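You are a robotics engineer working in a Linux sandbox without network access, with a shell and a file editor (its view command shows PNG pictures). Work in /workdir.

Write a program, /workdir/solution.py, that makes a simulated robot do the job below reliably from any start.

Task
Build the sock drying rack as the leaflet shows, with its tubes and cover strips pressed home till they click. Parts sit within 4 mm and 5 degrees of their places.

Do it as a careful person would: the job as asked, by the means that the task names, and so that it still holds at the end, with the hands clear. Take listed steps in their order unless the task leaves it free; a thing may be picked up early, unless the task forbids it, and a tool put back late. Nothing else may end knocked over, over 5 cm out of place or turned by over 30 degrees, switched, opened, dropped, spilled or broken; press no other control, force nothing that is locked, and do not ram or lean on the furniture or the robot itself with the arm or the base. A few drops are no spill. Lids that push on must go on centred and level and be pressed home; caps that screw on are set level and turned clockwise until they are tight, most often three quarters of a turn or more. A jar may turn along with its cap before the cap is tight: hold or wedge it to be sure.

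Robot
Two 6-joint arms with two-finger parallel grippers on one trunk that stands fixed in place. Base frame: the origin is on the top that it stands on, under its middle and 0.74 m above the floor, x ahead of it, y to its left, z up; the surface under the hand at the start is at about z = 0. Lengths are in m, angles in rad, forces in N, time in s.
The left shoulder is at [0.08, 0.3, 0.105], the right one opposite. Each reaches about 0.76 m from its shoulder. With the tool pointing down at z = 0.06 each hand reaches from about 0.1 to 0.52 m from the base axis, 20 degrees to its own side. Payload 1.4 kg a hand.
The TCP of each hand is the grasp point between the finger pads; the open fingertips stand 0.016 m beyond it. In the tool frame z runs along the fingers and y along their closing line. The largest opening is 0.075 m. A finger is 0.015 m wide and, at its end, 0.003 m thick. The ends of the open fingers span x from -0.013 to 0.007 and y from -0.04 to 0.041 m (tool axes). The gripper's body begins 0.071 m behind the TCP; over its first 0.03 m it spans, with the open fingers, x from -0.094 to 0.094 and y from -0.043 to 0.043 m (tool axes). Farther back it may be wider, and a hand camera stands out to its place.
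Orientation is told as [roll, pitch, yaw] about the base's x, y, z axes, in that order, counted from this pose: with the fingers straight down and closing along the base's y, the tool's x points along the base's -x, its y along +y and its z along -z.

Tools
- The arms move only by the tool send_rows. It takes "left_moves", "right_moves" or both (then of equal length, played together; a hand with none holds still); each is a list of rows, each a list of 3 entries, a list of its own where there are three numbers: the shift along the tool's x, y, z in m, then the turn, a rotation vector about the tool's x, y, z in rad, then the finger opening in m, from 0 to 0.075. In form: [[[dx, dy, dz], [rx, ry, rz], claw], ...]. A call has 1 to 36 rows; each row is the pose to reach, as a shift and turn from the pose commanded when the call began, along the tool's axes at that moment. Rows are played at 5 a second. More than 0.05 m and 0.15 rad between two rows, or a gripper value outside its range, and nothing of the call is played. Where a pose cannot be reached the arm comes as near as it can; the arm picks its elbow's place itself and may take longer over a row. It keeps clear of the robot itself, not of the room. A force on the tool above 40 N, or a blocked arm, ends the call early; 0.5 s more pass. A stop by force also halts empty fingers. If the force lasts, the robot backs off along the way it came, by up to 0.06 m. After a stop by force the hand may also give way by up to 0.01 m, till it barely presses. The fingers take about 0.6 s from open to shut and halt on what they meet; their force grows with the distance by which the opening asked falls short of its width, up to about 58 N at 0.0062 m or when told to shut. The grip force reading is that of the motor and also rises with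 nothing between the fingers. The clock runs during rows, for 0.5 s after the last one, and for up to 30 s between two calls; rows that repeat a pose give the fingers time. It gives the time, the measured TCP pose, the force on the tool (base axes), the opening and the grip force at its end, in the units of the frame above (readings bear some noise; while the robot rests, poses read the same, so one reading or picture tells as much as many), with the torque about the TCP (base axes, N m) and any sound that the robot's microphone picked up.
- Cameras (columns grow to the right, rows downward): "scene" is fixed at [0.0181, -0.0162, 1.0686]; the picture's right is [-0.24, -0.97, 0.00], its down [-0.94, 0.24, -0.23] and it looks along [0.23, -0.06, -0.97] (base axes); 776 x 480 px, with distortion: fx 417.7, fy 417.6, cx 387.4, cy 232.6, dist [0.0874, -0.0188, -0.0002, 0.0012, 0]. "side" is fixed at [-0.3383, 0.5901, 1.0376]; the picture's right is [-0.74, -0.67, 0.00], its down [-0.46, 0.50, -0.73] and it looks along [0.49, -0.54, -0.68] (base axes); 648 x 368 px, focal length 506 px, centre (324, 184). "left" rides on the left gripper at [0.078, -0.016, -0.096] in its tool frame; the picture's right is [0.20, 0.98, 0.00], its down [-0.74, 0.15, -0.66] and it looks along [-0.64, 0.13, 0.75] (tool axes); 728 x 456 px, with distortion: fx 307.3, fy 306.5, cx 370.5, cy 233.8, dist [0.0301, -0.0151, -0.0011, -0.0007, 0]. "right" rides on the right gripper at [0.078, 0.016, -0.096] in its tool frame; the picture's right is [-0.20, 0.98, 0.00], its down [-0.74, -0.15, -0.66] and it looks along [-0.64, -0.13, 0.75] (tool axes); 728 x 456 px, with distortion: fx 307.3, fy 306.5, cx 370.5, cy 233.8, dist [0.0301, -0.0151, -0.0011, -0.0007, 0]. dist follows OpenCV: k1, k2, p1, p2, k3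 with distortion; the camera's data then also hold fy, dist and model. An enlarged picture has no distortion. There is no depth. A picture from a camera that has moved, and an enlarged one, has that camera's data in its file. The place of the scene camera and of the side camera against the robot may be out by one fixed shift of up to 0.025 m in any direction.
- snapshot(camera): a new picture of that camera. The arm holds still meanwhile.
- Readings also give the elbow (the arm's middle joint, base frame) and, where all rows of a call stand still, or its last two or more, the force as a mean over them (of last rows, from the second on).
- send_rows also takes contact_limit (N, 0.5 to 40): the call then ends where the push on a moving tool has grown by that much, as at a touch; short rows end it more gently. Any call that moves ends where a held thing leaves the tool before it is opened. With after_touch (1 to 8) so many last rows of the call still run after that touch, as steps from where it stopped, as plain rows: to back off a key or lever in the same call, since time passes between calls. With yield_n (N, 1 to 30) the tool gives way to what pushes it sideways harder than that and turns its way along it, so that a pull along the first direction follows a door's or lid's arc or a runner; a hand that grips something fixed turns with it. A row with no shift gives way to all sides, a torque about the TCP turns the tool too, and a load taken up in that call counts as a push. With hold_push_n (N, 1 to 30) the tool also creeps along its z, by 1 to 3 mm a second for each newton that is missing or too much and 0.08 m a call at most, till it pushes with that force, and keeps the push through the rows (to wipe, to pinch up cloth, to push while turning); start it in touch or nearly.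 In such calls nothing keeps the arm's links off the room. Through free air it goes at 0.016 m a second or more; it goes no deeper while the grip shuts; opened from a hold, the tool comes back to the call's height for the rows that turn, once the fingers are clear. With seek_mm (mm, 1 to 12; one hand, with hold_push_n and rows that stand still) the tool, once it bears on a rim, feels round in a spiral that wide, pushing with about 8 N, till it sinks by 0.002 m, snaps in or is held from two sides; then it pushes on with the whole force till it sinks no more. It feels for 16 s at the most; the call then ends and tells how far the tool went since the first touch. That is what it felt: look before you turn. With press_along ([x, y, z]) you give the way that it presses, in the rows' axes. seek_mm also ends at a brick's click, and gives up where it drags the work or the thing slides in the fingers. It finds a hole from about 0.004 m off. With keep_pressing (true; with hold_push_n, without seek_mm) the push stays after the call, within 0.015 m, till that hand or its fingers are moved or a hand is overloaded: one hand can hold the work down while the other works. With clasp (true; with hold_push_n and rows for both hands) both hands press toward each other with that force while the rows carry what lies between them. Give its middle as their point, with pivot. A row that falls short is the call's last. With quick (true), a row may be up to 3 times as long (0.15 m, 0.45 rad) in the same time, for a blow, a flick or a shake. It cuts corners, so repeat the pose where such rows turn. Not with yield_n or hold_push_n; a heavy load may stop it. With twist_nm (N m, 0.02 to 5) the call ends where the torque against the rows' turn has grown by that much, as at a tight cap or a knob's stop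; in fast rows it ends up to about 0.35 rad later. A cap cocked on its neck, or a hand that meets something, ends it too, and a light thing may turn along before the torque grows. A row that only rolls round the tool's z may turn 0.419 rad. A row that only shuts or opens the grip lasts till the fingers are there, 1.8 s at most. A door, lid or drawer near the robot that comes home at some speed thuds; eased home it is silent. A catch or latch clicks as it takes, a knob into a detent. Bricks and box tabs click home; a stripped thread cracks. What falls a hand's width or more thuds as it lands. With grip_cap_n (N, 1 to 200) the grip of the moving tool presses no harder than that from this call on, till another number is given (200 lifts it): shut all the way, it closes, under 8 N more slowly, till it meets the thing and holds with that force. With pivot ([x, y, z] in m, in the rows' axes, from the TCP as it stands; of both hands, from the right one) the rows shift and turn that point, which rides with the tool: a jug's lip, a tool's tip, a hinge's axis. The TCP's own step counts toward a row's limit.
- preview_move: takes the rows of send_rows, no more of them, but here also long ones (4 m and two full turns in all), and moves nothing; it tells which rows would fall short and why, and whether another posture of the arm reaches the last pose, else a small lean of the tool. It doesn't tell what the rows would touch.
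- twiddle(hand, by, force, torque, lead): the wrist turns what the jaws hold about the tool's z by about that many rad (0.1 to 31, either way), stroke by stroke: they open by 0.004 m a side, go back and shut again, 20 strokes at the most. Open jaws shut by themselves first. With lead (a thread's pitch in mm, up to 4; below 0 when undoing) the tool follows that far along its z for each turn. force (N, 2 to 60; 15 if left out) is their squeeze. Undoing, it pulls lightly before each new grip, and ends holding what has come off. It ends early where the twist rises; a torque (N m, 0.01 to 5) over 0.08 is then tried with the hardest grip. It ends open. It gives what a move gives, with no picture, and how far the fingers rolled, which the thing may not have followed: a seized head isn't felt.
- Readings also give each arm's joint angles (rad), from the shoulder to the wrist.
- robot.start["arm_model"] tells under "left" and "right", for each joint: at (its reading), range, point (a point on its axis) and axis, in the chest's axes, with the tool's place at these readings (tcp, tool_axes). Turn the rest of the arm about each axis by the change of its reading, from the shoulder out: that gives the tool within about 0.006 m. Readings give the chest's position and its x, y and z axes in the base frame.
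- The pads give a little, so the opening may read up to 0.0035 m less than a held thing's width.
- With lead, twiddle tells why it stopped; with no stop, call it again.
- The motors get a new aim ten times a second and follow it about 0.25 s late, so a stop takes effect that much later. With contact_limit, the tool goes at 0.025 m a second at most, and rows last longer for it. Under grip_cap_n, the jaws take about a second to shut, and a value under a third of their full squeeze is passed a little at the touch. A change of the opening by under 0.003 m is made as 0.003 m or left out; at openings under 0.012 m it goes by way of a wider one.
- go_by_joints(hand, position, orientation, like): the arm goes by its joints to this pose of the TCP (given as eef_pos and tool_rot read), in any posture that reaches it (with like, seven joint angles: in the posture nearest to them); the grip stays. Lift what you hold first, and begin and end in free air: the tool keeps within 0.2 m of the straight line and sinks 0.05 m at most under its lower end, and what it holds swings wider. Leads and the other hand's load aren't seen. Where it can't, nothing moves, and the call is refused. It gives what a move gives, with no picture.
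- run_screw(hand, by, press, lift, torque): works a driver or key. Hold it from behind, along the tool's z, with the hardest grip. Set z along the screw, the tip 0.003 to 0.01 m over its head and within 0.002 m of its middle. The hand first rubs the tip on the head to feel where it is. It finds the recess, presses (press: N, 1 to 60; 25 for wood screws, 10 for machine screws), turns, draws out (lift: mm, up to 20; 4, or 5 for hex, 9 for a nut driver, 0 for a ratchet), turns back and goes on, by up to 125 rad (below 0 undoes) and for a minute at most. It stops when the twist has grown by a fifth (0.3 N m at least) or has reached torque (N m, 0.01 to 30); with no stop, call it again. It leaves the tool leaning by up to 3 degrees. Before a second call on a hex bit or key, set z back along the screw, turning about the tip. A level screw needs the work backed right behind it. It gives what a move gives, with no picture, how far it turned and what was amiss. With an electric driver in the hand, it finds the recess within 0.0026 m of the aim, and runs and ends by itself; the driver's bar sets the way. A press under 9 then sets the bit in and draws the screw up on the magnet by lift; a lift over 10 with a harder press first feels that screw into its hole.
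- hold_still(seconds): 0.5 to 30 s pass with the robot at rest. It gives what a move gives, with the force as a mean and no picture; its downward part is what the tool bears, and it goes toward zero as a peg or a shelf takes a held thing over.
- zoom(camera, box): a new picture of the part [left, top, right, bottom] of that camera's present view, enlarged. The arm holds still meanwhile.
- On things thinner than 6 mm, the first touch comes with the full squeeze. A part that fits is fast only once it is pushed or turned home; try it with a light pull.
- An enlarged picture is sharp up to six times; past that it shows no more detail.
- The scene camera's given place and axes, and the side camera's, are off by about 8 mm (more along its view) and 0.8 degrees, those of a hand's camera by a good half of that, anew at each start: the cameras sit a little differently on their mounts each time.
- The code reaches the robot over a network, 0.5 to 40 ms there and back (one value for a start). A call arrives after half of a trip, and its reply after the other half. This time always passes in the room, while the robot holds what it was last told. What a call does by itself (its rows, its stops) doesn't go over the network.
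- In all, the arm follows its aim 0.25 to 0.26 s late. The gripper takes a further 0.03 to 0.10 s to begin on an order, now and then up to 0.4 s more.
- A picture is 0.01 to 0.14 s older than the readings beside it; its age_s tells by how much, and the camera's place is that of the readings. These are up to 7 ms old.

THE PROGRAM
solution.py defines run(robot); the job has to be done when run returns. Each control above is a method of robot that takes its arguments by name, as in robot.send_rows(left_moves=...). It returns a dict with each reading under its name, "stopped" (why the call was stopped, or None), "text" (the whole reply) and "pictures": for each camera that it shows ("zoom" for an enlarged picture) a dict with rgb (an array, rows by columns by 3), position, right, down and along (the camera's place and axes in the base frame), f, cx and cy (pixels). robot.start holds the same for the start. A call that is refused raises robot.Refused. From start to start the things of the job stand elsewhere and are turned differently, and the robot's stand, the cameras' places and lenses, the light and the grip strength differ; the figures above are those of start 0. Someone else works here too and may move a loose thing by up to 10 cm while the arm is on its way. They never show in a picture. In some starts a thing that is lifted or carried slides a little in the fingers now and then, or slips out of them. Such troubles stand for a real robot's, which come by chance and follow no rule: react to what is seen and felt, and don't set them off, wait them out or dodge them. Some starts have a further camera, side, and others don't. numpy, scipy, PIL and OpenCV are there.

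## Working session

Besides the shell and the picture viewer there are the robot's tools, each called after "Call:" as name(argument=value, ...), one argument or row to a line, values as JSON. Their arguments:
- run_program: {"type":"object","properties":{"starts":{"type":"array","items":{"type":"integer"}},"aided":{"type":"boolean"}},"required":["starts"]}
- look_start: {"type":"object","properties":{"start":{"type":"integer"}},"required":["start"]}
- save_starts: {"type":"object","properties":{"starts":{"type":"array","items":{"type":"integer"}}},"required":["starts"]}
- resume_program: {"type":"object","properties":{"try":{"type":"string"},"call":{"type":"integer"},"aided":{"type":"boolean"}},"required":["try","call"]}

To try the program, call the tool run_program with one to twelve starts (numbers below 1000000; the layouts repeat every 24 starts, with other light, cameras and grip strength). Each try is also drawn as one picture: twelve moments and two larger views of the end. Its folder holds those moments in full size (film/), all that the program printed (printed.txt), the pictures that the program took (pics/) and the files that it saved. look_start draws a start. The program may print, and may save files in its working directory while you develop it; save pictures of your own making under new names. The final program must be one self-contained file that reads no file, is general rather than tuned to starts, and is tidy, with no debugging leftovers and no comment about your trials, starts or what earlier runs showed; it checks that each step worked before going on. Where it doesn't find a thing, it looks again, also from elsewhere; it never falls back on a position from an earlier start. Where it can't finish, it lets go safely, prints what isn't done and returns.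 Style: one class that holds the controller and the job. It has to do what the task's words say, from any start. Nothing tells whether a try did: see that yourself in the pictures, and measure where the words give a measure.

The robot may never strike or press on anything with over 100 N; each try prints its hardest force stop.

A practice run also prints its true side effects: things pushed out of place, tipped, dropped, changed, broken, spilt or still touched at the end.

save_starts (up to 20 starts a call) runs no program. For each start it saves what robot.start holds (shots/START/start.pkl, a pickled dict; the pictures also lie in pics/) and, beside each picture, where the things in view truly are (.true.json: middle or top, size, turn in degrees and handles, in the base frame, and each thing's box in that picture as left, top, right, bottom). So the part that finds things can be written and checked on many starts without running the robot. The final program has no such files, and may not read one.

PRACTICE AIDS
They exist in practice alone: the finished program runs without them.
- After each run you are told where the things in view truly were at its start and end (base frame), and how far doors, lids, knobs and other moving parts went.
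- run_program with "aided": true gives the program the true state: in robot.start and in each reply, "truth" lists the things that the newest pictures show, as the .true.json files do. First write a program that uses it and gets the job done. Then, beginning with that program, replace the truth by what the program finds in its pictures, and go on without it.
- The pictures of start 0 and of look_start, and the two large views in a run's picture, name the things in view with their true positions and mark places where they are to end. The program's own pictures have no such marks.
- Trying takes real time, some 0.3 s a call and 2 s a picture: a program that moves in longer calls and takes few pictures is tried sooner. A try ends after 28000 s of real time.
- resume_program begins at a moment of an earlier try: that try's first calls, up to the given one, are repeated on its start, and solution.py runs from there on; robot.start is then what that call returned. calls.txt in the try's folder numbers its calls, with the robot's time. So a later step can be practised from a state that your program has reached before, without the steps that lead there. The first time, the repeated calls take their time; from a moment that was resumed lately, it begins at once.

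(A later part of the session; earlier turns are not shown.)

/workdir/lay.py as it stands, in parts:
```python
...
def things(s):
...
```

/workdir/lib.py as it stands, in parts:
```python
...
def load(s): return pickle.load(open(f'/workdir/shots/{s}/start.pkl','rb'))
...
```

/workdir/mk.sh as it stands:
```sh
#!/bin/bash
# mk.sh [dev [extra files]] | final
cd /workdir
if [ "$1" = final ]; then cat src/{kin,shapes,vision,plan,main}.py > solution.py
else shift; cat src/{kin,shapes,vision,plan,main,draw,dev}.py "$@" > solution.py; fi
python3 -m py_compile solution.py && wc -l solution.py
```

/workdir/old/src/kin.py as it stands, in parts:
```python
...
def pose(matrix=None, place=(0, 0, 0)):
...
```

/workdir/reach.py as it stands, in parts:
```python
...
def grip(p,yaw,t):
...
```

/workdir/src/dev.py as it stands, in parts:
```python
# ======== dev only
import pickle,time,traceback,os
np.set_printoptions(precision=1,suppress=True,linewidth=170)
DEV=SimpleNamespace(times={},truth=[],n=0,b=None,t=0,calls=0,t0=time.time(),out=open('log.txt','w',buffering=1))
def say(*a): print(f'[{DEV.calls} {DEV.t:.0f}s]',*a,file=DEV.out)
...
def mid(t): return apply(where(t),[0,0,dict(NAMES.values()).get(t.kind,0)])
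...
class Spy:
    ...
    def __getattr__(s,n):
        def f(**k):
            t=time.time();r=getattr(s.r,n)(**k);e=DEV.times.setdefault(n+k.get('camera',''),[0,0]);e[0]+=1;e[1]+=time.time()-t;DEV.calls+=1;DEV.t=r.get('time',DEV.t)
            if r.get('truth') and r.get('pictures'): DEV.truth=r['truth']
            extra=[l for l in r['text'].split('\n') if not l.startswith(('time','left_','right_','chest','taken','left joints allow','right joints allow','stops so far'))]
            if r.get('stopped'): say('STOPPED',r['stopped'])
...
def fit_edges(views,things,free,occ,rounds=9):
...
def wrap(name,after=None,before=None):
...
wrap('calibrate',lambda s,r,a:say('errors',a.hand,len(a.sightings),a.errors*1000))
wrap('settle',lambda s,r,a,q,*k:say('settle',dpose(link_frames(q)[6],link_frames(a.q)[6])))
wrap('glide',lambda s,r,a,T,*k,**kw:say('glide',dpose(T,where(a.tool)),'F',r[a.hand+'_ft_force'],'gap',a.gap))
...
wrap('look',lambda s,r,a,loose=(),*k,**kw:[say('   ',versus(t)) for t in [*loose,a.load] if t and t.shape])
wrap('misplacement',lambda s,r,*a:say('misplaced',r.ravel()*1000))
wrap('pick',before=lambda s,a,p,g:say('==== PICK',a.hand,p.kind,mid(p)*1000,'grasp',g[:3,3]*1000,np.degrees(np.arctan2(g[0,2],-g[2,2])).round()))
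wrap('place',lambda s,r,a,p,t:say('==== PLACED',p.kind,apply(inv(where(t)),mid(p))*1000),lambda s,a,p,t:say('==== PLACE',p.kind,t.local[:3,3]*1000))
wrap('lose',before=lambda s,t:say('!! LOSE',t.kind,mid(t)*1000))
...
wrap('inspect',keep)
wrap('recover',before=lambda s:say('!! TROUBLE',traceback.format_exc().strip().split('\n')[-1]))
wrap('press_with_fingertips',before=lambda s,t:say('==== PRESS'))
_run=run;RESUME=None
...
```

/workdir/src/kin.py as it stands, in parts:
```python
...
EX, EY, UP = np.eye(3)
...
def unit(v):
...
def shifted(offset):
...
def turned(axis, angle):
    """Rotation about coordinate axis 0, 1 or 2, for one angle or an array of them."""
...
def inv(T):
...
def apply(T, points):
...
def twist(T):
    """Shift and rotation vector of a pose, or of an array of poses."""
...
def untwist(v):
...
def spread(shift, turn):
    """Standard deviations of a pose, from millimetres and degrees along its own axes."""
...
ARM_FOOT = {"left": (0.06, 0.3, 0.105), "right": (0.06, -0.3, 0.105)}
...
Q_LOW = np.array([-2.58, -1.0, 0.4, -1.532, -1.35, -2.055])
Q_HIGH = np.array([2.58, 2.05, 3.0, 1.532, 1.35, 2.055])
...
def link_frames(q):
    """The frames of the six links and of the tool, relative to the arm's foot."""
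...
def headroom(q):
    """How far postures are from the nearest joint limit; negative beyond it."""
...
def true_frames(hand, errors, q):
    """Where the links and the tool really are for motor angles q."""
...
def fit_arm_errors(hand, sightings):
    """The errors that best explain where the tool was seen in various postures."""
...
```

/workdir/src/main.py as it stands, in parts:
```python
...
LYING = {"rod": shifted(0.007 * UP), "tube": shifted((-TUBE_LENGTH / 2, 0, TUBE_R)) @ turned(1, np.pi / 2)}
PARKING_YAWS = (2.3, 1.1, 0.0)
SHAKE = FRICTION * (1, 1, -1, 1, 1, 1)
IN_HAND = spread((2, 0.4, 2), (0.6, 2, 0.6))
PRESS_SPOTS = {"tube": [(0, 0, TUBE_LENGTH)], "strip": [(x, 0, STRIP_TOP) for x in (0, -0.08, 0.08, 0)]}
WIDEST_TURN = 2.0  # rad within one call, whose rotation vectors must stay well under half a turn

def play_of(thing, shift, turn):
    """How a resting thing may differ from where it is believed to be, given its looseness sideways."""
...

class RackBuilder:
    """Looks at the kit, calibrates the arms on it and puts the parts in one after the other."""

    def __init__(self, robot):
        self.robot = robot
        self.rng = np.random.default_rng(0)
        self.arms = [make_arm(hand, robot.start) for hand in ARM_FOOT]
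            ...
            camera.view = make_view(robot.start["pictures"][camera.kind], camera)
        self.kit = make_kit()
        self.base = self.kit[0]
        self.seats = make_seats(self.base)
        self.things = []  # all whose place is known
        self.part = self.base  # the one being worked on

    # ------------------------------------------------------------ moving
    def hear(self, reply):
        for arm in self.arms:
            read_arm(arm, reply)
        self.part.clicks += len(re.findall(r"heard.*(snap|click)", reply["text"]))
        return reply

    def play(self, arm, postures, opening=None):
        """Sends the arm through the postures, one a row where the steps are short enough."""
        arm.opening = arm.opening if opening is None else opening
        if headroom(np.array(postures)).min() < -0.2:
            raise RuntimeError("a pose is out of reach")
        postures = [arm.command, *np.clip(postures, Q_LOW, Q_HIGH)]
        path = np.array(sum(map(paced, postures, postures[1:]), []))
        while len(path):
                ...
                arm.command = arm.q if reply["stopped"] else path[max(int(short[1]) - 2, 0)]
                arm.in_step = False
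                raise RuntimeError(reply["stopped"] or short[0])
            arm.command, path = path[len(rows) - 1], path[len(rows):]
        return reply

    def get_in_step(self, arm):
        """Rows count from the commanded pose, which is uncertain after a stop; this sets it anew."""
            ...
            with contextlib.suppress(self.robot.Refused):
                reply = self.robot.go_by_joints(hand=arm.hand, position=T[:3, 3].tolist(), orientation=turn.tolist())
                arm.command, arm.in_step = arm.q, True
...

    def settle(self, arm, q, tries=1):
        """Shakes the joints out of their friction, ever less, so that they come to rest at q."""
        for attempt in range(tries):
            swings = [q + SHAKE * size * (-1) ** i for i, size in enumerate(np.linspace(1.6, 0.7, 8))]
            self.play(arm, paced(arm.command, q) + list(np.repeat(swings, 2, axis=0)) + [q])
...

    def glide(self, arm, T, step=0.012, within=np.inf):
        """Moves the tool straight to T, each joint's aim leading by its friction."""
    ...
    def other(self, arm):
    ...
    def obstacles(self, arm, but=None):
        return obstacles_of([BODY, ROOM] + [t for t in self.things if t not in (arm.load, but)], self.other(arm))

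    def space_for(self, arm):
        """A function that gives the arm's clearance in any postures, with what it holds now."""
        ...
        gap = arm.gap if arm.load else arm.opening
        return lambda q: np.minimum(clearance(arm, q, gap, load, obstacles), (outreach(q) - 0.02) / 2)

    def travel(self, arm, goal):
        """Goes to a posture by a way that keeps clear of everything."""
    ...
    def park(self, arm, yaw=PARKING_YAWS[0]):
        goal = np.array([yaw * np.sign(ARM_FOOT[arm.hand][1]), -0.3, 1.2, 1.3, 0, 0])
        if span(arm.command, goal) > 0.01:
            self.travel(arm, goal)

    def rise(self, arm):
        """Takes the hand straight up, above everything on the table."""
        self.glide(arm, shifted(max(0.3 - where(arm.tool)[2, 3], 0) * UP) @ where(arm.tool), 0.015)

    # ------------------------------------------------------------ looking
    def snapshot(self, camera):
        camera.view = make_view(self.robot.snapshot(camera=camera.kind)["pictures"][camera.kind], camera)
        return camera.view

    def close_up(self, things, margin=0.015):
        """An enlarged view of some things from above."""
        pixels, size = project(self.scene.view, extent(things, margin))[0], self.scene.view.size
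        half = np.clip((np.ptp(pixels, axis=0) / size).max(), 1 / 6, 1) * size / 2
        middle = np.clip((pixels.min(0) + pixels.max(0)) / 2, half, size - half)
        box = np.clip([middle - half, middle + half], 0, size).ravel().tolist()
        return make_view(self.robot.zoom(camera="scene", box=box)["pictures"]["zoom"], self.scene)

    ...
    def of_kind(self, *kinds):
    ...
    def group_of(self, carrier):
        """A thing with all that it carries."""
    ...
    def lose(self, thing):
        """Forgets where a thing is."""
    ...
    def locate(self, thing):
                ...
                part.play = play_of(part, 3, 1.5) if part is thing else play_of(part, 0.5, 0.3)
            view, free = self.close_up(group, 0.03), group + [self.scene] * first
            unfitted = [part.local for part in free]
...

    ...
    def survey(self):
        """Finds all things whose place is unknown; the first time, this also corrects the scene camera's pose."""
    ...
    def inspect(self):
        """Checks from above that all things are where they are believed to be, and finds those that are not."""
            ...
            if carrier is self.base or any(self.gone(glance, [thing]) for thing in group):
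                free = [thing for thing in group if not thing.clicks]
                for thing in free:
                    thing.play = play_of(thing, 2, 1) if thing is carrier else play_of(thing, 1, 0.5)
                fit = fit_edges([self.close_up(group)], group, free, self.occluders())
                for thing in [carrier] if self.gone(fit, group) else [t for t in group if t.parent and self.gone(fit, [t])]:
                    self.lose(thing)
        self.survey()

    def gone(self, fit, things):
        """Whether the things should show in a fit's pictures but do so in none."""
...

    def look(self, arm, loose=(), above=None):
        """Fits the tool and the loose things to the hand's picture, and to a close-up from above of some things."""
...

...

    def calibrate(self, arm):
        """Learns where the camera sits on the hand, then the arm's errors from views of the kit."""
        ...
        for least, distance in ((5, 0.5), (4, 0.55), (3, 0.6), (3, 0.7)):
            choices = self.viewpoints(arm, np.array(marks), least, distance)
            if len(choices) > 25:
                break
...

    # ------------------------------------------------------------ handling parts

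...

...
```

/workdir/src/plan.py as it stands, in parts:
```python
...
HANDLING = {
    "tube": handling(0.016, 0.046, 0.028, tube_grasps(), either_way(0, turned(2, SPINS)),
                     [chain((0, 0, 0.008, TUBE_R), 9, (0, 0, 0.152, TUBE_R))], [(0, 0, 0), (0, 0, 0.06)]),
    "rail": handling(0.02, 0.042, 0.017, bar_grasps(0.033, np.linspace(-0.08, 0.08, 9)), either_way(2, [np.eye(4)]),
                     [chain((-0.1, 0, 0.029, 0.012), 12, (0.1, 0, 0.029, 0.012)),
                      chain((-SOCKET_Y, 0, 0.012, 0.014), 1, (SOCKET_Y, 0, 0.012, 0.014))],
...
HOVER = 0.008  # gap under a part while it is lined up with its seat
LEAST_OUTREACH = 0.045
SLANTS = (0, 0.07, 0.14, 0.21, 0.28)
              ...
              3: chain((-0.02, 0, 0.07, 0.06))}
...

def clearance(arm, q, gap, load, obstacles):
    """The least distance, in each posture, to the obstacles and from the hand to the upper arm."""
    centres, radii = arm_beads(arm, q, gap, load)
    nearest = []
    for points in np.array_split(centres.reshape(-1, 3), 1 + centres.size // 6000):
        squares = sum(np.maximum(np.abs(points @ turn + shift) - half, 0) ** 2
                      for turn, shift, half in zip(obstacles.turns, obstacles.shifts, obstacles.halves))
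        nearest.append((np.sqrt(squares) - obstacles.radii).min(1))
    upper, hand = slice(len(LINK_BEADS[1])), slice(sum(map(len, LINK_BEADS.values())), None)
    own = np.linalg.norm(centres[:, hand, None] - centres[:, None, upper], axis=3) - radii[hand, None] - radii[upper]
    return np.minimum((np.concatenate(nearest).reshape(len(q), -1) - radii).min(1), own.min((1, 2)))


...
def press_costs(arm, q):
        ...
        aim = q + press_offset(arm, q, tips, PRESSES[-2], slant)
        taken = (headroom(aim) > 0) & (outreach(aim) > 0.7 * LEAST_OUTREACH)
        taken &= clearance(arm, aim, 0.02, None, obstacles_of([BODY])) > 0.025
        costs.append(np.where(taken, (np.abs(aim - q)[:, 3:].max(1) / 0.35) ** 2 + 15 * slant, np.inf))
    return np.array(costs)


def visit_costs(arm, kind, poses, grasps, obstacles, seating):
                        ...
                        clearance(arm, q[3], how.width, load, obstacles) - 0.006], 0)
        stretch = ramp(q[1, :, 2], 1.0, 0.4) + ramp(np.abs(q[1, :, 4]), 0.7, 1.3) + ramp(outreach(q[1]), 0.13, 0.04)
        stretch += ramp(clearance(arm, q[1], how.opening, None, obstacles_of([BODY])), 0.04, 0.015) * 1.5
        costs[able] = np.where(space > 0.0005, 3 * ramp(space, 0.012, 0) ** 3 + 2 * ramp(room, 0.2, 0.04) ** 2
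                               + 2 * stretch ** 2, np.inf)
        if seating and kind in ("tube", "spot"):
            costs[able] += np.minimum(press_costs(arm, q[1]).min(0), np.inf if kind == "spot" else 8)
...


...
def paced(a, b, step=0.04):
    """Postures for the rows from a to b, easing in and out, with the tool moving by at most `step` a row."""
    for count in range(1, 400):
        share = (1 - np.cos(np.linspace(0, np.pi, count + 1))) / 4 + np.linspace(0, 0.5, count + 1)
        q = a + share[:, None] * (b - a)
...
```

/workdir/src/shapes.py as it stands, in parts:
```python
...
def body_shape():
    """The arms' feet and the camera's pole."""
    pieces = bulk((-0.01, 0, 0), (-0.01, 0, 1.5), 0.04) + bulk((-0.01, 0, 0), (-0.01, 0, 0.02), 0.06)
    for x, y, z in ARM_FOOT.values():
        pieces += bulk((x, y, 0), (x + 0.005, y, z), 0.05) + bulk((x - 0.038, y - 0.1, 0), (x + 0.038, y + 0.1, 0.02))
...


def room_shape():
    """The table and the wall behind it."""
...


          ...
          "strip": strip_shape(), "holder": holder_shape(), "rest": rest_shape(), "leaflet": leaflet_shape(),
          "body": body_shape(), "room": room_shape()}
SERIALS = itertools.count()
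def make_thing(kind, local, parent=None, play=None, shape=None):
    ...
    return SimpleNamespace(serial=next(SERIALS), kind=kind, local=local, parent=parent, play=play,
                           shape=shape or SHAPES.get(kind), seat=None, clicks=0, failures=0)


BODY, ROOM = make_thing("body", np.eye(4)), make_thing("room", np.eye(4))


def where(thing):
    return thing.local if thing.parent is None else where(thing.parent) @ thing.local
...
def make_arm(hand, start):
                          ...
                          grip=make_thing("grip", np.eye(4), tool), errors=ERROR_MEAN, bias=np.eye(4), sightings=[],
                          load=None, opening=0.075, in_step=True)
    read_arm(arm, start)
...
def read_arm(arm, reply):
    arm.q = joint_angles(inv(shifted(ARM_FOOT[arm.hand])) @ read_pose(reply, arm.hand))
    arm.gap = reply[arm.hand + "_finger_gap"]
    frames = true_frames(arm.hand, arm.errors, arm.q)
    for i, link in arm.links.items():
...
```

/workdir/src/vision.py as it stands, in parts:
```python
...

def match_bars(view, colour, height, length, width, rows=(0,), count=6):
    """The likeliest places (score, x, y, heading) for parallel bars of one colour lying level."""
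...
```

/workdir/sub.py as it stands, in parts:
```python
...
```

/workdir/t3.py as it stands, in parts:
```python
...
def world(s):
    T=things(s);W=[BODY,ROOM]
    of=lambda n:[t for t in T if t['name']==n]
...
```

```bash
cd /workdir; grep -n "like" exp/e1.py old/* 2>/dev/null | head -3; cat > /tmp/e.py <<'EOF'
from sub import sub
sub('shapes',
'''    pieces = bulk((-0.01, 0, 0), (-0.01, 0, 1.5), 0.04) + bulk((-0.01, 0, 0), (-0.01, 0, 0.02), 0.06)
''','''    pieces = bulk((-0.012, 0, 0), (-0.012, 0, 1.5), 0.035) + bulk((-0.012, 0, 0), (-0.012, 0, 0.02), 0.055)
''',
'''def room_shape():''','''def guard_shape():
    """What the robot's own check keeps the hands away from."""
    pieces = bulk((-0.014, 0, 0), (-0.014, 0, 1.5), 0.006) + bulk((-0.033, 0, 0), (-0.033, 0, 0.032), 0.06)
    for _, y, _ in ARM_FOOT.values():
        pieces += bulk((0.036, y, 0.104), (0.036, y, 0.144), 0.044) + bulk((0.053, y, 0), (0.053, y, 0.075), 0.032)
        pieces += bulk((-0.006, y - 0.082, 0), (0.07, y + 0.082, 0.046), 0.015)
    return make_shape(pieces)


def room_shape():''',
'''"body": body_shape(), "room": room_shape()}''','''"body": body_shape(), "guard": guard_shape(), "room": room_shape()}''',
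'''BODY, ROOM = make_thing("body", np.eye(4)), make_thing("room", np.eye(4))


''','',
'''load=None, opening=0.075, in_step=True)''','''load=None, lifted=None, opening=0.075, in_step=True, watching=False)''',
'''    arm.gap = reply[arm.hand + "_finger_gap"]
''','''    arm.gap, arm.readings = reply[arm.hand + "_finger_gap"], list(reply[arm.hand + "_joint angles"])
''')
sub('plan',
'''def clearance(arm, q, gap, load, obstacles):
    """The least distance, in each posture, to the obstacles and from the hand to the upper arm."""
    centres, radii = arm_beads(arm, q, gap, load)
    nearest = []
    for points in np.array_split(centres.reshape(-1, 3), 1 + centres.size // 6000):
        squares = sum(np.maximum(np.abs(points @ turn + shift) - half, 0) ** 2
                      for turn, shift, half in zip(obstacles.turns, obstacles.shifts, obstacles.halves))
        nearest.append((np.sqrt(squares) - obstacles.radii).min(1))
    upper, hand = slice(len(LINK_BEADS[1])), slice(sum(map(len, LINK_BEADS.values())), None)
    own = np.linalg.norm(centres[:, hand, None] - centres[:, None, upper], axis=3) - radii[hand, None] - radii[upper]
    return np.minimum((np.concatenate(nearest).reshape(len(q), -1) - radii).min(1), own.min((1, 2)))
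''','''def distance_to(obstacles, centres, radii):
    """The least distance from each row of spheres to the obstacles."""
    nearest = []
    for points in np.array_split(centres.reshape(-1, 3), 1 + centres.size // 6000):
        squares = sum(np.maximum(np.abs(points @ turn + shift) - half, 0) ** 2
                      for turn, shift, half in zip(obstacles.turns, obstacles.shifts, obstacles.halves))
        nearest.append((np.sqrt(squares) - obstacles.radii).min(1))
    return (np.concatenate(nearest).reshape(centres.shape[:2]) - radii).min(1)


def clearance(arm, q, gap, load, obstacles):
    """The least distance, in each posture, to the obstacles and from the hand to the upper arm."""
    centres, radii = arm_beads(arm, q, gap, load)
    upper, hand = slice(len(LINK_BEADS[1])), slice(sum(map(len, LINK_BEADS.values())), None)
    own = np.linalg.norm(centres[:, hand, None] - centres[:, None, upper], axis=3) - radii[hand, None] - radii[upper]
    return np.minimum(distance_to(obstacles, centres, radii), own.min((1, 2)))


GUARDED = obstacles_of([make_thing("guard", np.eye(4))])


def guard_clearance(arm, q):
    """How far postures are from those that the robot refuses as too near to its own body."""
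    beads = np.array([(-0.037, 0, -0.075, 0.08), (0.085, arm.camera.local[1, 3], -0.111, 0.03),
                      (-0.002, -0.039, -0.008, 0.032), (-0.002, 0.039, -0.008, 0.032)])
    frames = shifted(ARM_FOOT[arm.hand]) @ link_frames(q)
    centres = beads[:, :3] @ frames[:, 6, :3, :3].transpose(0, 2, 1) + frames[:, 6, None, :3, 3]
    upper_arm = np.linspace(frames[:, 1, :3, 3], frames[:, 2, :3, 3], 9, axis=1)
    own = np.linalg.norm(centres[:, None] - upper_arm[:, :, None], axis=3) - beads[:, 3] - 0.03
    return np.minimum(distance_to(GUARDED, centres, beads[:, 3]), own.min((1, 2)))
''',
'''        taken = (headroom(aim) > 0) & (outreach(aim) > 0.7 * LEAST_OUTREACH)
        taken &= clearance(arm, aim, 0.02, None, obstacles_of([BODY])) > 0.025
''','''        taken = (headroom(aim) > 0) & (outreach(aim) > 0.7 * LEAST_OUTREACH) & (guard_clearance(arm, aim) > 0.008)
''',
'''        stretch += ramp(clearance(arm, q[1], how.opening, None, obstacles_of([BODY])), 0.04, 0.015) * 1.5
        costs[able] = np.where(space > 0.0005, 3 * ramp(space, 0.012, 0) ** 3 + 2 * ramp(room, 0.2, 0.04) ** 2
                               + 2 * stretch ** 2, np.inf)
''','''        guard = np.min([guard_clearance(arm, postures) for postures in q], 0)
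        effort = (3 * ramp(space, 0.012, 0) ** 3 + 2 * ramp(room, 0.2, 0.04) ** 2 + 2 * stretch ** 2
                  + 16 * ramp(guard, 0.035, -0.005) ** 2)
        costs[able] = np.where((space > 0.0005) & (guard > -0.005), effort, np.inf)
''',
'''stretch = ramp(q[1, :, 2], 1.0, 0.4) + ramp(np.abs(q[1, :, 4]), 0.7, 1.3) + ramp(outreach(q[1]), 0.13, 0.04)''',
'''stretch = 2 * ramp(q[2, :, 2], 1.0, 0.4) + ramp(np.abs(q[1, :, 4]), 0.7, 1.3) + ramp(outreach(q[1]), 0.13, 0.04)''',
'''    for count in range(1, 400):
''','''    if headroom(b) < -0.2:
        raise RuntimeError("a pose is out of reach")
    for count in range(1, 400):
''')
EOF
python3 /tmp/e.py 2>&1 || PYTHONPATH=. python3 /tmp/e.py; sed -i 's/W=\[BODY,ROOM\]/W=[make_thing(k,np.eye(4)) for k in("body","room")]/' t3.py; export OMP_NUM_THREADS=1; (python3 t3.py 0 1 2 3 4 5 6 7 8 9 10 11 > /tmp/p1 2>&1 & python3 t3.py 12 13 14 15 16 17 18 19 20 21 22 23 > /tmp/p2 2>&1; wait); cat /tmp/p1 /tmp/p2
```

```text
0  tube  R1 R0 R0 R0   spots 0 0 0 1  rail  R3 R1  rod   L0 R0 L0 L0 L0 L1  strip R10 R2   spots 1 1 1 1 2 5 t 6
1  tube  L0 L0 L1 R0   spots 0 1 1 0  rail  L6 L1  rod   L1 L0 L1 L1 L1 L1  strip L3 L9   spots 1 1 1 1 1 1 t 6
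2  tube  R0 R0 R1 R0   spots 0 1 1 0  rail  R1 R0  rod   L0 L0 L0 L0 L0 L1  strip R9 R3   spots 1 1 1 1 1 1 t 7
3  tube  R1 R0 R0 R0   spots 0 0 1 0  rail  R0 R0  rod   R1 R1 R2 L2 L2 L2  strip R2 R2   spots 1 1 1 6 1 1 t 6
4  tube  L1 R1 R1 R0   spots 1 0 0 0  rail  L1 R1  rod   L0 L0 L0 L0 L0 L0  strip L5 R2   spots 2 1 1 1 1 1 t 6
5  tube  R3 R0 R0 R0   spots 0 0 3 0  rail  R1 R0  rod   R1 R1 R1 R1 R1 R1  strip R2 R2   spots 1 1 1 8 1 1 t 6
6  tube  R0 R0 R0 R0   spots 0 1 0 0  rail  R0 R1  rod   R2 L1 L1 L1 L1 L1  strip R1 L18   spots 1 1 1 1 1 1 t 7
7  tube  R0 R0 R1 R0   spots 0 1 0 0  rail  R2 R0  rod   L0 L1 L0 L0 L0 L0  strip L2 R2   spots 1 1 1 1 1 1 t 6
8  tube  L1 R1 R0 R0   spots 0 0 0 1  rail  L1 R1  rod   L0 L0 L0 L0 L0 L0  strip L3 R2   spots 1 1 1 1 1 1 t 6
9  tube  R0 R0 R0 R0   spots 0 0 0 0  rail  R0 R1  rod   L0 L0 L0 L0 L0 L0  strip R9 R2   spots 1 1 1 1 1 1 t 8
10  tube  R3 R1 R2 R3   spots 2 0 0 0  rail  R0 R0  rod   R0 R0 R0 R1 R4 R1  strip R2 R2   spots 3 1 1 1 1 1 t 5
11  tube  R12 R0 R0 R0   spots 0 0 0 8  rail  R14 R1  rod   L0 R0 L0 L1 L1 L1  strip R3 R6   spots 1 1 1 1 3 inf t 6
12  tube  R0 R0 R0 R1   spots 0 0 0 0  rail  R0 R0  rod   R0 R0 R0 R0 R0 R0  strip R2 R2   spots 1 1 1 1 1 1 t 5
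13  tube  L0 L0 R0 R2   spots 0 3 0 0  rail  L3 L1  rod   L0 L1 L1 L1 L1 L1  strip L7 R14   spots 1 3 6 1 1 1 t 5
14  tube  R3 R1 R0 R1   spots 0 0 2 1  rail  R8 R8  rod   L1 L0 L0 L1 R1 R1  strip R12 R10   spots 1 1 1 4 7 3 t 5
15  tube  R0 R0 R0 R1   spots 0 0 0 0  rail  R0 R0  rod   R0 R0 R0 R0 R0 R0  strip R1 R2   spots 1 1 1 1 1 1 t 6
16  tube  L0 R1 R0 R0   spots 1 0 0 0  rail  L1 R1  rod   L0 L0 L0 L0 L1 L1  strip R8 L2   spots 3 1 1 1 1 1 t 7
17  tube  R0 R0 R2 R0   spots 0 1 0 1  rail  R4 R0  rod   L0 L0 L0 L0 L0 L0  strip L2 R2   spots 1 1 2 1 1 2 t 7
18  tube  R4 R0 R0 R1   spots 0 0 3 0  rail  R0 R0  rod   R0 R0 R0 R0 R1 R2  strip R2 R2   spots 1 1 1 7 1 1 t 6
19  tube  R1 R0 R0 R1   spots 0 0 0 1  rail  R6 R2  rod   L1 L1 L0 L0 L1 L1  strip R8 R5   spots 1 1 1 1 3 4 t 6
20  tube  R0 R0 R0 R0   spots 0 0 0 0  rail  R0 R6  rod   L0 L1 L1 L1 L1 L1  strip R17 R7   spots 1 1 1 1 1 1 t 7
21  tube  L0 L0 L1 R0   spots 0 0 1 0  rail  R1 L4  rod   L0 L1 L0 L1 L1 L1  strip L6 L8   spots 1 1 1 1 1 1 t 5
22  tube  L0 L1 R0 R0   spots 0 0 0 1  rail  L1 R1  rod   L0 L0 L0 L0 L0 L0  strip L6 R2   spots 1 1 1 1 1 1 t 6
23  tube  R0 R1 R0 R0   spots 0 0 0 0  rail  R4 L0  rod   L0 L0 L0 L0 L0 L0  strip L5 R1   spots 1 1 1 1 1 1 t 7
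```

```bash
cd /workdir && cp -r src old/src_014 && cat > /tmp/e.py <<'EOF'
from sub import sub
import re
s=open('src/main.py').read()
head,rest=s.split("    # ------------------------------------------------------------ handling parts")
open('src/main.py','w').write(head+'''    # ------------------------------------------------------------ choosing

    def visits(self, arm, part, pose, grasps, seating=False):
        """Costs and turns of the best visits by each grasp; after a failure, chance has a say in the choice."""
        costs, turns = best_visits(arm, part.kind, pose, grasps, self.obstacles(arm, part), seating)
        return costs + self.rng.uniform(0, 2 * part.failures, len(costs)), turns

    def efforts(self, part, place):
        """What it costs each arm, by each grasp, to take a part where it is or to put it into a seat."""
        grasps = HANDLING[part.kind].grasps
        return np.array([self.visits(arm, part, where(place), grasps, place is not part)[0] for arm in self.arms])

    def best_turn(self, arm, part, pose, grasp, seating=False):
        cost, turn = self.visits(arm, part, pose, grasp[None], seating)
        if np.isinf(cost[0]):
            raise RuntimeError("the place is out of reach")
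        return turn[0]

    def free_seats(self, kind):
        return [seat for seat in self.seats[kind] if not any(part.seat is seat for part in self.kit)]

    def bare_spots(self, part):
        """Some places on the bare table where a part can be laid down."""
        poses = shifted(self.rng.uniform((0.12, -0.6, 0), (0.48, 0.6, 0), (800, 3)))
        poses = poses @ turned(2, self.rng.uniform(0, np.pi, len(poses))) @ LYING.get(part.kind, np.eye(4))
        beads = load_beads(part.kind, inv(poses))
        obstacles = obstacles_of([self.body] + [thing for thing in self.things if thing is not part])
        free = distance_to(obstacles, beads[..., :3], beads[..., 3]) > 0.03
        return [make_thing("seat", pose) for pose in poses[free & is_bare(self.scene.view, beads).all(1)][:12]]

    def choose(self, kind):
        """The next part of a kind to move: with which arm, by which grasp, and where to.
        If no grasp suits both its place and its seat, it is first laid down somewhere handier."""
        how, seats = HANDLING[kind], self.free_seats(kind)
        parts = [part for part in self.of_kind(kind) if not part.seat]
        if not parts:
            raise RuntimeError(f"a {kind} is nowhere to be seen")
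        take = np.array([self.efforts(part, part) for part in parts]) + how.awkward
        give = np.array([self.efforts(parts[0], seat) for seat in seats])
        direct = np.minimum((take[:, None] + give).min((2, 3)), 1e3)
        i, j = min(zip(*linear_sum_assignment(direct)), key=lambda pair: direct[pair])
        options = [(take[i] + give[j], seats[j])]
        for spot in self.bare_spots(parts[i]) if direct[i, j] > 2 * DETOUR and kind in ("rail", "strip") else ():
            via = self.efforts(parts[i], spot)
            options.append((take[i] + via + (via + give[j] + how.awkward).min() + DETOUR, spot))
        costs, seat = min(options, key=lambda option: option[0].min())
        side, grasp = np.unravel_index(costs.argmin(), costs.shape)
        return self.arms[side], parts[i], how.grasps[grasp], seat

    def destination(self, arm):
        """Where a part goes that is still held after a mishap: the oftener it failed, the sooner back down."""
        part = arm.load
        seats, spares = self.free_seats(part.kind), [part.origin]
        spares += self.bare_spots(part) if part.kind in ("rail", "strip") else []
        costs = [self.visits(arm, part, where(seat), self.grasp_of(arm)[None], True)[0][0]
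                 + (seat in spares) * 20 * (1.7 - arm.failures) for seat in seats + spares]
        return (seats + spares)[np.argmin(costs)]

    # ------------------------------------------------------------ handling parts

    def grasp_of(self, arm):
        return inv(where(arm.load)) @ where(arm.tool)

    def grips(self, arm, part):
        return -0.004 < arm.gap - HANDLING[part.kind].width < 0.003

    def pick(self, arm, part, grasp):
        turn = self.best_turn(arm, part, where(part), grasp)
        arm.opening = HANDLING[part.kind].opening
        ready = easy_posture(arm, stations(part.kind, where(part) @ turn @ grasp)[0])
        self.travel(arm, ready)
        self.settle(arm, ready)
        part.play, expected = play_of(part, 2, 1), where(part)
        if self.gone(self.look(arm, [part], [part]), [part]) or np.abs(misplacement(part, expected)).max() > 0.01:
            raise RuntimeError(f"the {part.kind} is no longer where it was")
        self.glide(arm, where(part) @ turn @ grasp, within=0.002)
        miss = twist(inv(where(part) @ turn @ grasp) @ where(arm.tool))
        self.play(arm, [arm.q] * 3, 0)
        if not self.grips(arm, part):
            raise RuntimeError(f"the fingers missed the {part.kind}")
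        part.origin = make_thing("seat", part.local, part.parent)
        arm.load, arm.failures, arm.grip.local = part, 0, np.eye(4)
        put(part, where(arm.tool) @ inv(grasp @ untwist(miss * (1, 0, 1, 0, 1, 0))), arm.grip, None)
        above = stations(part.kind, where(arm.tool))[3]
        arm.lifted = easy_posture(arm, above)
        self.glide(arm, above)

    def look_at_work(self, arm, seat):
        """Looks at the part in work together with its seat and what bears that."""
        bearers = lineage(seat)[1:]
        around = self.group_of(bearers[-1]) if bearers else []
        for thing in bearers:
            thing.play = play_of(thing, 0.3, 0.2) if thing.parent else play_of(thing, 1.5, 0.7)
        loose = bearers + [self.part] * (arm.load is None and not self.part.clicks)
        fit = self.look(arm, loose, around + [self.part])
        if self.gone(fit, around) or self.gone(fit, [self.part]):
            raise RuntimeError(f"the {self.part.kind} or its seat is not where it should be")

    def line_up(self, arm, seat, turn):
        """Brings the held part to hover exactly over its seat."""
        part = arm.load
        self.look_at_work(arm, seat)
        for attempt in range(6):
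            hover = shifted((HANDLING[part.kind].depth + HOVER) * UP) @ where(seat) @ turn
            self.settle(arm, posture(arm, hover @ self.grasp_of(arm)))
            self.look_at_work(arm, seat)
            off = np.linalg.norm(misplacement(part, where(seat) @ turn)[:, :2], axis=1).max()
            if off < (0.0008 if part.kind == "strip" else 0.0012) + 0.0001 * attempt or not seat.parent:
                break

    def press(self, arm, T, point, force):
        q = posture(arm, T)
        slant = SLANTS[press_costs(arm, q[None]).argmin()]
        aim = np.clip(q + press_offset(arm, q, point, force, slant), Q_LOW, Q_HIGH)
        return self.play(arm, paced(arm.command, aim, 0.008) + [aim] * 2)

    def press_home(self, arm, part, T, point):
        """Presses ever harder till the part clicks, then eases off."""
        for force in PRESSES:
            if not part.clicks and (arm.load is None or self.grips(arm, part)):
                with contextlib.suppress(RuntimeError):
                    self.press(arm, T, point, force)
        self.play(arm, paced(arm.command, posture(arm, T), 0.015))

    def insert(self, arm, seat, turn):
        """Lowers the lined-up part, with a wiggle if it catches on a rim, and tells whether it went in."""
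        part, depth = arm.load, HANDLING[arm.load.kind].depth
        T = where(seat) @ turn @ self.grasp_of(arm)
        rest = max(depth - 0.01, 0)
        entered = shifted(rest * UP) @ T

        def height():
            return misplacement(part, where(seat) @ turn)[:, 2].max()

        self.glide(arm, entered, 0.006)
        if height() > rest + 0.004:
            self.settle(arm, posture(arm, entered), size=1.3)
            self.press(arm, entered, entered[:3, 3], 6)
            if height() > rest + 0.006:
                return False
        self.glide(arm, T, 0.006)
        self.press(arm, T, T[:3, 3], 6)
        if not part.clicks:
            self.look_at_work(arm, seat)
        return part.clicks or (height() < 0.003 + 0.15 * depth
                               and np.abs(misplacement(part, where(seat) @ turn)[:, :2]).max() < 0.005)

    def release(self, arm, seat):
        """Lets go of the held part in a seat and takes the hand away."""
        part = arm.load
        self.play(arm, paced(arm.command, arm.q, 0.015))
        self.play(arm, [arm.q] * 2, HANDLING[part.kind].opening)
        put(part, where(seat), seat.parent and lineage(seat)[-1], play_of(part, 2, 1) + spread((0, 0, 2), (0, 1, 0)))
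        arm.load, part.seat = None, seat if seat in self.seats[part.kind] else None
        self.glide(arm, stations(part.kind, where(arm.tool))[0])

    def place(self, arm, seat):
        part = arm.load
        turn = self.best_turn(arm, part, where(seat), self.grasp_of(arm), True)
        self.travel(arm, easy_posture(arm, stations(part.kind, where(seat) @ turn @ self.grasp_of(arm))[3]))
        self.post_watcher(arm, seat)
        for _ in range(3):
            self.line_up(arm, seat, turn)
            if self.insert(arm, seat, turn):
                break
            self.glide(arm, shifted((HANDLING[part.kind].depth + 0.01) * UP) @ where(arm.tool))
        else:
            raise RuntimeError(f"the {part.kind} does not go in")
        if seat in self.seats["tube"]:
            self.press_home(arm, part, where(seat) @ turn @ self.grasp_of(arm), where(seat)[:3, 3])
        self.release(arm, seat)
        if not part.clicks:
            self.look_at_work(arm, seat)
        if seat in self.seats["rail"]:
            cover = self.seats["strip"][self.seats["rail"].index(seat)]
            put(cover, where(part) @ shifted(RAIL_TOP * UP), part, None)

    def press_with_fingertips(self, part):
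        """Presses on a seated part, at one spot after the other, till it clicks."""
        how = HANDLING["spot"]
        for spot in PRESS_SPOTS[part.kind]:
            point = apply(where(part), spot)
            visits = [best_visits(arm, "spot", shifted(point), how.grasps, self.obstacles(arm, part), True)
                      for arm in self.arms]
            costs = np.array([cost + how.awkward for cost, _ in visits])
            if part.clicks or np.isinf(costs.min()):
                continue
            costs += self.rng.uniform(0, part.failures, costs.shape)
            side, grasp = np.unravel_index(costs.argmin(), costs.shape)
            arm, touch = self.arms[side], visits[side][1][grasp] @ how.grasps[grasp]
            self.park(self.other(arm))
            arm.opening = 0
            self.travel(arm, easy_posture(arm, stations("spot", shifted(point) @ touch)[3]))
            self.look_at_work(arm, part.seat)
            point = apply(where(part), spot)
            _, T, hover, above = stations("spot", shifted(point) @ touch)
            self.settle(arm, posture(arm, hover), 3)
            self.glide(arm, T, 0.006)
            self.press_home(arm, part, T, point)
            self.glide(arm, above)
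        if not part.clicks:
            raise RuntimeError(f"the {part.kind} does not click")

    # ------------------------------------------------------------ the whole job

    def recover(self, arm):
        """After a mishap: finds out whether the hand still holds its part, and takes it out of the work."""
        part = arm.load
        arm.failures += 1
        if part and part.clicks:
            self.release(arm, self.seat)
        elif part:
            self.play(arm, [arm.q] * 2)
            if not self.grips(arm, part):
                arm.load = None
                self.lose(part)
        if self.space_for(arm)(arm.q[None])[0] < 0.03:
            self.play(arm, [arm.q] * 2, None if arm.load else min(arm.gap + 0.015, max(arm.opening, 0.042)))
            self.rise(arm, where(arm.tool)[2, 3] + 0.05)

    def unfinished(self):
        """The parts that are not home yet, in the leaflet's order."""
        return [part for kind in self.seats for part in self.kit
                if part.kind == kind and not (part.seat and (part.clicks or kind not in PRESS_SPOTS))]

    def advance(self):
        """Takes the next step."""
        kind = self.unfinished()[0].kind
        waiting = [part for part in self.unfinished() if part.kind == kind and part.seat]
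        loaded = [arm for arm in self.arms if arm.load]
        if loaded:
            self.seat = self.destination(loaded[0])
            self.place(loaded[0], self.seat)
        elif waiting:
            self.part = waiting[0]
            self.press_with_fingertips(self.part)
        else:
            arm, self.part, grasp, self.seat = self.choose(kind)
            self.pick(arm, self.part, grasp)
            self.place(arm, self.seat)

    def assemble(self):
        while self.part.failures < 5:
            try:
                self.inspect()
                if not self.unfinished():
                    break
                self.advance()
            except self.troubles as trouble:
                print(trouble)
                self.part.failures += 1
                for arm in self.arms:
                    with contextlib.suppress(*self.troubles):
                        self.recover(arm)

    def build(self):
        for arm in self.arms:
            self.rise(arm, 0.3)
        self.survey()
        for arm in self.arms:
            self.calibrate(arm)
        self.body.local = shifted(np.mean([arm.errors[12:15] for arm in self.arms], 0))
        self.assemble()
        print("not done:", [part.kind for part in self.unfinished()])


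def run(robot):
    RackBuilder(robot).build()
''')
sub('main',
'''WIDEST_TURN =''','''SLIPS = motions(x=25, z=25, pitch=12)
NUDGES = motions(x=60, y=10, yaw=4.5)
DETOUR = 4  # the cost of laying a part down to take it anew
SURVEYING = (-1.7, -0.7, 0.7, 0.7, -0.7, -1.9), (1.7, 1.0, 2.4, 1.45, 0.7, 1.9)  # ranges of postures
WATCHING = (-1.9, -0.7, 0.6, -0.3, -1.2, -1.9), (1.9, 1.2, 2.6, 1.45, 1.2, 1.9)
WIDEST_TURN =''',
'''class RackBuilder:''','''def misplacement(part, pose):
    """How far a part's mating ends are from where they would be in a pose."""
    ends = HANDLING[part.kind].ends
    return apply(where(part), ends) - apply(pose, ends)


class RackBuilder:''',
'''        self.rng = np''','''        self.troubles = RuntimeError, ValueError, robot.Refused
        self.rng = np''',
'''        self.kit = make_kit()
''','''        self.body, self.room = make_thing("body", np.eye(4)), make_thing("room", np.eye(4))
        self.kit = make_kit()
''',
'''        self.part = self.base  # the one being worked on
''','''        self.part, self.seat = self.base, None  # the part in work, and where it is going
''',
'''        for arm in self.arms:
            read_arm(arm, reply)
''','''        for arm in self.arms:
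            if arm.hand + "_eef_pos" in reply:
                read_arm(arm, reply)
''',
'''        if headroom(np.array(postures)).min() < -0.2:
            raise RuntimeError("a pose is out of reach")
''','''        if headroom(np.array(postures)).min() < -0.2:
            raise RuntimeError("a pose is out of reach")
        arm.watching = False
''',
'''                arm.in_step = False
''','''                arm.in_step = False
                self.get_in_step(arm)
''',
'''position=T[:3, 3].tolist(), orientation=turn.tolist())''','''position=T[:3, 3].tolist(), orientation=turn.tolist(),
                                                like=arm.readings)''',
'''def settle(self, arm, q, tries=1):''','''def settle(self, arm, q, tries=1, size=1.6):''',
'''        for attempt in range(tries):
            swings = [q + SHAKE * size * (-1) ** i for i, size in enumerate(np.linspace(1.6, 0.7, 8))]''',
'''        for _ in range(tries):
            swings = [q + SHAKE * swing * (-1) ** i for i, swing in enumerate(np.linspace(size, 0.7, 8))]''',
'''        return obstacles_of([BODY, ROOM] + [t for t in self.things if t not in (arm.load, but)], self.other(arm))''',
'''        things = [thing for thing in self.things if thing not in (arm.load, but)]
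        return obstacles_of([self.body, self.room] + things, self.other(arm))''',
'''        return lambda q: np.minimum(clearance(arm, q, gap, load, obstacles), (outreach(q) - 0.02) / 2)''',
'''        return lambda q: np.min([clearance(arm, q, gap, load, obstacles), guard_clearance(arm, q) - 0.01,
                                 (outreach(q) - 0.02) / 2], 0)''',
'''        goal = np.array([yaw * np.sign(ARM_FOOT[arm.hand][1]), -0.3, 1.2, 1.3, 0, 0])
''','''        """Swings the arm aside; with a part in the hand, it waits over the place where it took that."""
        goal = arm.lifted if arm.load else np.array([yaw * np.sign(ARM_FOOT[arm.hand][1]), -0.3, 1.2, 1.3, 0, 0])
''',
'''    def rise(self, arm):
        """Takes the hand straight up, above everything on the table."""
        self.glide(arm, shifted(max(0.3 - where(arm.tool)[2, 3], 0) * UP) @ where(arm.tool), 0.015)
''','''    def park_both(self, yaw=PARKING_YAWS[0]):
        for arm in sorted(self.arms, key=lambda arm: not arm.watching):
            self.park(arm, yaw)

    def rise(self, arm, height):
        """Takes the hand straight up toward a height, as far as it reaches."""
        poses = shifted(np.linspace(0, max(height - where(arm.tool)[2, 3], 0) * UP, 20)) @ where(arm.tool)
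        reached = np.minimum.accumulate(headroom(easy_posture(arm, poses))) > -0.05
        self.glide(arm, poses[max(reached.sum() - 1, 0)], 0.015)
''',
'''        camera.view = make_view(self.robot.snapshot(camera=camera.kind)["pictures"][camera.kind], camera)''',
'''        camera.view = make_view(self.hear(self.robot.snapshot(camera=camera.kind))["pictures"][camera.kind], camera)''',
'''    def close_up(self, things, margin=0.015):
        """An enlarged view of some things from above."""
        pixels, size = project(self.scene.view, extent(things, margin))[0], self.scene.view.size
''','''    def close_up(self, camera, things, margin=0.015):
        """An enlarged view of some things."""
        size = camera.view.size
        pixels = np.clip(project(camera.view, extent(things, margin))[0], 0, size)
''',
'''        return make_view(self.robot.zoom(camera="scene", box=box)["pictures"]["zoom"], self.scene)''',
'''        return make_view(self.hear(self.robot.zoom(camera=camera.kind, box=box))["pictures"]["zoom"], camera)''',
'''self.close_up(group, 0.03)''','''self.close_up(self.scene, group, 0.03)''',
'''            for arm in self.arms:
                self.park(arm, yaw)
            self.snapshot''','''            self.park_both(yaw)
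            self.snapshot''',
'''        for arm in self.arms:
            self.park(arm)
        self.base.play''','''        self.park_both()
        self.base.play''',
'''if not thing.clicks]
''','''if not self.is_fixed(thing)]
''',
'''[self.close_up(group)]''','''[self.close_up(self.scene, group)]''',
'''else [t for t in group if t.parent and self.gone(fit, [t])]:
                    self.lose(thing)
        self.survey()
''','''else [t for t in free if t.parent and self.gone(fit, [t])]:
                    self.lose(thing)
        self.survey()
        for part in self.kit:
            if part.seat and not self.is_fixed(part) and np.abs(misplacement(part, where(part.seat))).max() > 0.003:
                part.seat = None
                part.failures += 1

    def is_fixed(self, part):
        """Whether a part has clicked in or bears others."""
        later = list(itertools.dropwhile(part.kind.__ne__, self.seats))[1:]
        return bool(part.seat) and (part.clicks > 0 or any(other.seat for other in self.of_kind(*later)))
''',
)
s=open('src/main.py').read()
a=s.index("    def look(self, arm");b=s.index("    def calibrate(")
s=s[:a]+'''    def look(self, arm, loose=(), subject=None):
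        """Fits the tool, its load and the loose things to the hand's picture, and to close-ups of some things
        from above and from the other hand if that is watching."""
        arms = [arm] + [other for other in self.arms if other.watching]
        views = [self.snapshot(arm.camera)]
        if subject:
            views += [self.close_up(camera, subject) for camera in [self.scene] + [other.camera for other in arms[1:]]]
        for looking in arms:
            known = min(len(looking.sightings), 5)
            looking.tool.play = spread((12, 7, 5, 4, 3, 2)[known], (3.5, 2, 1.2, 0.9, 0.7, 0.5)[known])
        marks = self.things if len(arm.sightings) > 2 or subject else self.of_kind("base", "rail", "strip")
        free, occluders = [looking.tool for looking in arms] + list(loose), self.occluders()
        if arm.load:
            fit_edges(views, [thing for thing in marks if thing is not arm.load], free, occluders, 6)
            align(views, [arm.load], arm.grip, SLIPS, occluders)
            arm.grip.play = IN_HAND
            free.append(arm.grip)
        for thing in loose:
            if thing.kind in ("rail", "strip") and not thing.seat:
                align(views, [thing], thing, NUDGES, occluders)
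        fit = fit_edges(views, marks, free, occluders, 9 if len(arm.sightings) > 3 else 14)
        for looking in arms:
            self.learn(looking, fit)
        return fit

    def learn(self, arm, fit):
        """Improves the arm's calibration by where a fit has shown its tool to be."""
        share, count = support(fit, [thing for thing in self.things if thing is not arm.load], arm.camera)
        covariance = covariance_of(fit, arm.tool)
        if share > 0.65 and count > 40 and np.all(np.diag(covariance) < (0.4 * arm.tool.play) ** 2):
            arm.sightings.append((arm.q, where(arm.tool), covariance))
            arm.errors = fit_arm_errors(arm.hand, arm.sightings)
        reckoned = true_frames(arm.hand, arm.errors, arm.q)[6]
        arm.bias = inv(reckoned) @ where(arm.tool) if share > 0.5 else np.eye(4)
        arm.tool.local = reckoned @ arm.bias

    def viewpoints(self, arm, ranges, points, least, distance):
        """Postures in which the hand's camera sees at least so many of the points within that distance,
        with the camera's place and the arm's clearance in each."""
        q = self.rng.uniform(*ranges, (12000, 6))
        eyes = true_frames(arm.hand, arm.errors, q)[:, 6] @ arm.camera.local
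        x, y, z = np.moveaxis((points - eyes[:, None, :3, 3]) @ eyes[:, :3, :3], -1, 0)
        seen = (np.abs(x) < z) & (y > -0.62 * z) & (y < 0.5 * np.abs(x) - 0.15 * z) & (x * x + y * y + z * z < distance ** 2)
        good = np.flatnonzero((seen.sum(1) >= least) & (eyes[:, 2, 3] > 0.15))[:600]
        return q[good], eyes[good, :3, 3], self.space_for(arm)(q[good]) if len(good) else good

    def post_watcher(self, arm, seat):
        """Brings the other hand to where its camera sees the held part and its seat from the side."""
        watcher, beads = self.other(arm), HANDLING[arm.load.kind].beads[:, :3]
        points = np.vstack([apply(where(thing), beads) for thing in (arm.load, seat)])
        q, eyes, space = self.viewpoints(watcher, WATCHING, points, len(points), 0.8)
        sight = eyes - points.mean(0)
        merit = (0.1 + np.abs(unit(sight) @ where(arm.tool)[:3, 1])) / (0.4 + np.linalg.norm(sight, axis=1))
        best = [i for i in np.argsort(-merit) if space[i] > 0.08][:50]
        screens = [thing for thing in self.things if thing is not arm.load] + [*arm.links.values(), *arm.fingers]
        shown = [np.mean(cast(screens, eye, points)[0] > np.linalg.norm(points - eye, axis=1) - 0.02) for eye in eyes[best]]
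        if best:
            self.travel(watcher, q[best[np.argmax(merit[best] * np.square(shown))]])
            watcher.watching = True

'''+s[b:]
open('src/main.py','w').write(s)
sub('main','''            choices = self.viewpoints(arm, np.array(marks), least, distance)
''','''            choices, _, space = self.viewpoints(arm, SURVEYING, np.array(marks), least, distance)
            choices = choices[space > 0.06]
''')
sub('vision','''def match_bars(''','''def is_bare(view, points):
    """Whether the table shows, with nothing on it, around each of the points."""
    rgb, covered = top_map(view, 0)
    hue = np.abs(np.diff(np.log(rgb), axis=2)).max(2)
    bare = cv2.erode(np.uint8(covered & (hue < 0.14) & (rgb[..., 1] > 0.4)), np.ones((13, 13), np.uint8))
    return bare[np.searchsorted(MAP_X, points[..., 0]), np.searchsorted(MAP_Y, points[..., 1])] > 0


def match_bars(''')
sub('shapes','seat=None, clicks=0','seat=None, origin=None, clicks=0','lifted=None, ','lifted=None, failures=0, ')
sub('main','IN_HAND = spread((2, 0.4, 2), (0.6, 2, 0.6))','IN_HAND = spread((2, 0.4, 2), (0.8, 2, 0.8))')
sub('dev',"wrap('misplacement',lambda s,r,*a:say('misplaced',r.ravel()*1000))\n","""_mis=misplacement
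def misplacement(p,T):
    r=_mis(p,T);f=sys._getframe(1).f_code.co_name
    if f!='inspect' or abs(r).max()>.0015: say('misplaced',f,p.kind,r.ravel()*1000)
    return r
_align=align
def align(v,t,m,c,o):
    b=m.local;_align(v,t,m,c,o);d=twist(inv(b)@m.local)*1000
    if abs(d).max()>1: say('  ALIGN',m.kind,d)
wrap('insert',lambda s,r,*a:say('inserted' if r else '!! MISS'))
wrap('post_watcher',lambda s,r,a,t:say('watcher',s.other(a).watching,where(s.other(a).camera)[:3,3]*1000,s.other(a).q))
""",
"import pickle,time,","import sys,pickle,time,",
"wrap('place',lambda s,r,a,p,t:say('==== PLACED',p.kind,apply(inv(where(t)),mid(p))*1000),lambda s,a,p,t:say('==== PLACE',p.kind,t.local[:3,3]*1000))",
"wrap('place',lambda s,r,a,t:say('==== PLACED' if s.part.seat else '==== LAID',s.part.kind,apply(inv(where(t)),mid(s.part))*1000),lambda s,a,t:say('==== PLACE',s.part.kind,t.local[:3,3]*1000,where(t)[:3,3]*1000))\nwrap('best_turn',lambda s,r,a,p,T,g,*k:say('turn',np.degrees(Rotation.from_matrix(r[:3,:3]).as_euler('xyz')),'q',(posture(a,T@r@g)*100).round(),'guard',guard_clearance(a,posture(a,T@r@g)[None])*1000))",
"wrap('recover',before=lambda s:say('!! TROUBLE',traceback.format_exc().strip().split('\\n')[-1]))","wrap('recover',before=lambda s,a:a is s.arms[0] and say('!! TROUBLE',traceback.format_exc().strip().split('\\n')[-1],'IN',[f.name for f in traceback.extract_tb(sys.exc_info()[2]) if f.name!='g']))",
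"lambda s,r,a,q,*k:say('settle'","lambda s,r,a,q,*k,**kw:say('settle'",
"if r.get('truth') and r.get('pictures'): DEV.truth=r['truth']","""if r.get('truth') and r.get('pictures'):
                DEV.truth=r['truth']+([x for x in DEV.truth if all(x['name']!=y['name'] or np.abs(np.subtract(x['centre'],y['centre'])).max()>.003 for y in r['truth'])] if n=='zoom' else [])""")
EOF
PYTHONPATH=. python3 /tmp/e.py && ./mk.sh dev && grep -n "BODY\|ROOM\|self.misplacement" src/*.py
```

```text
1747 solution.py
```

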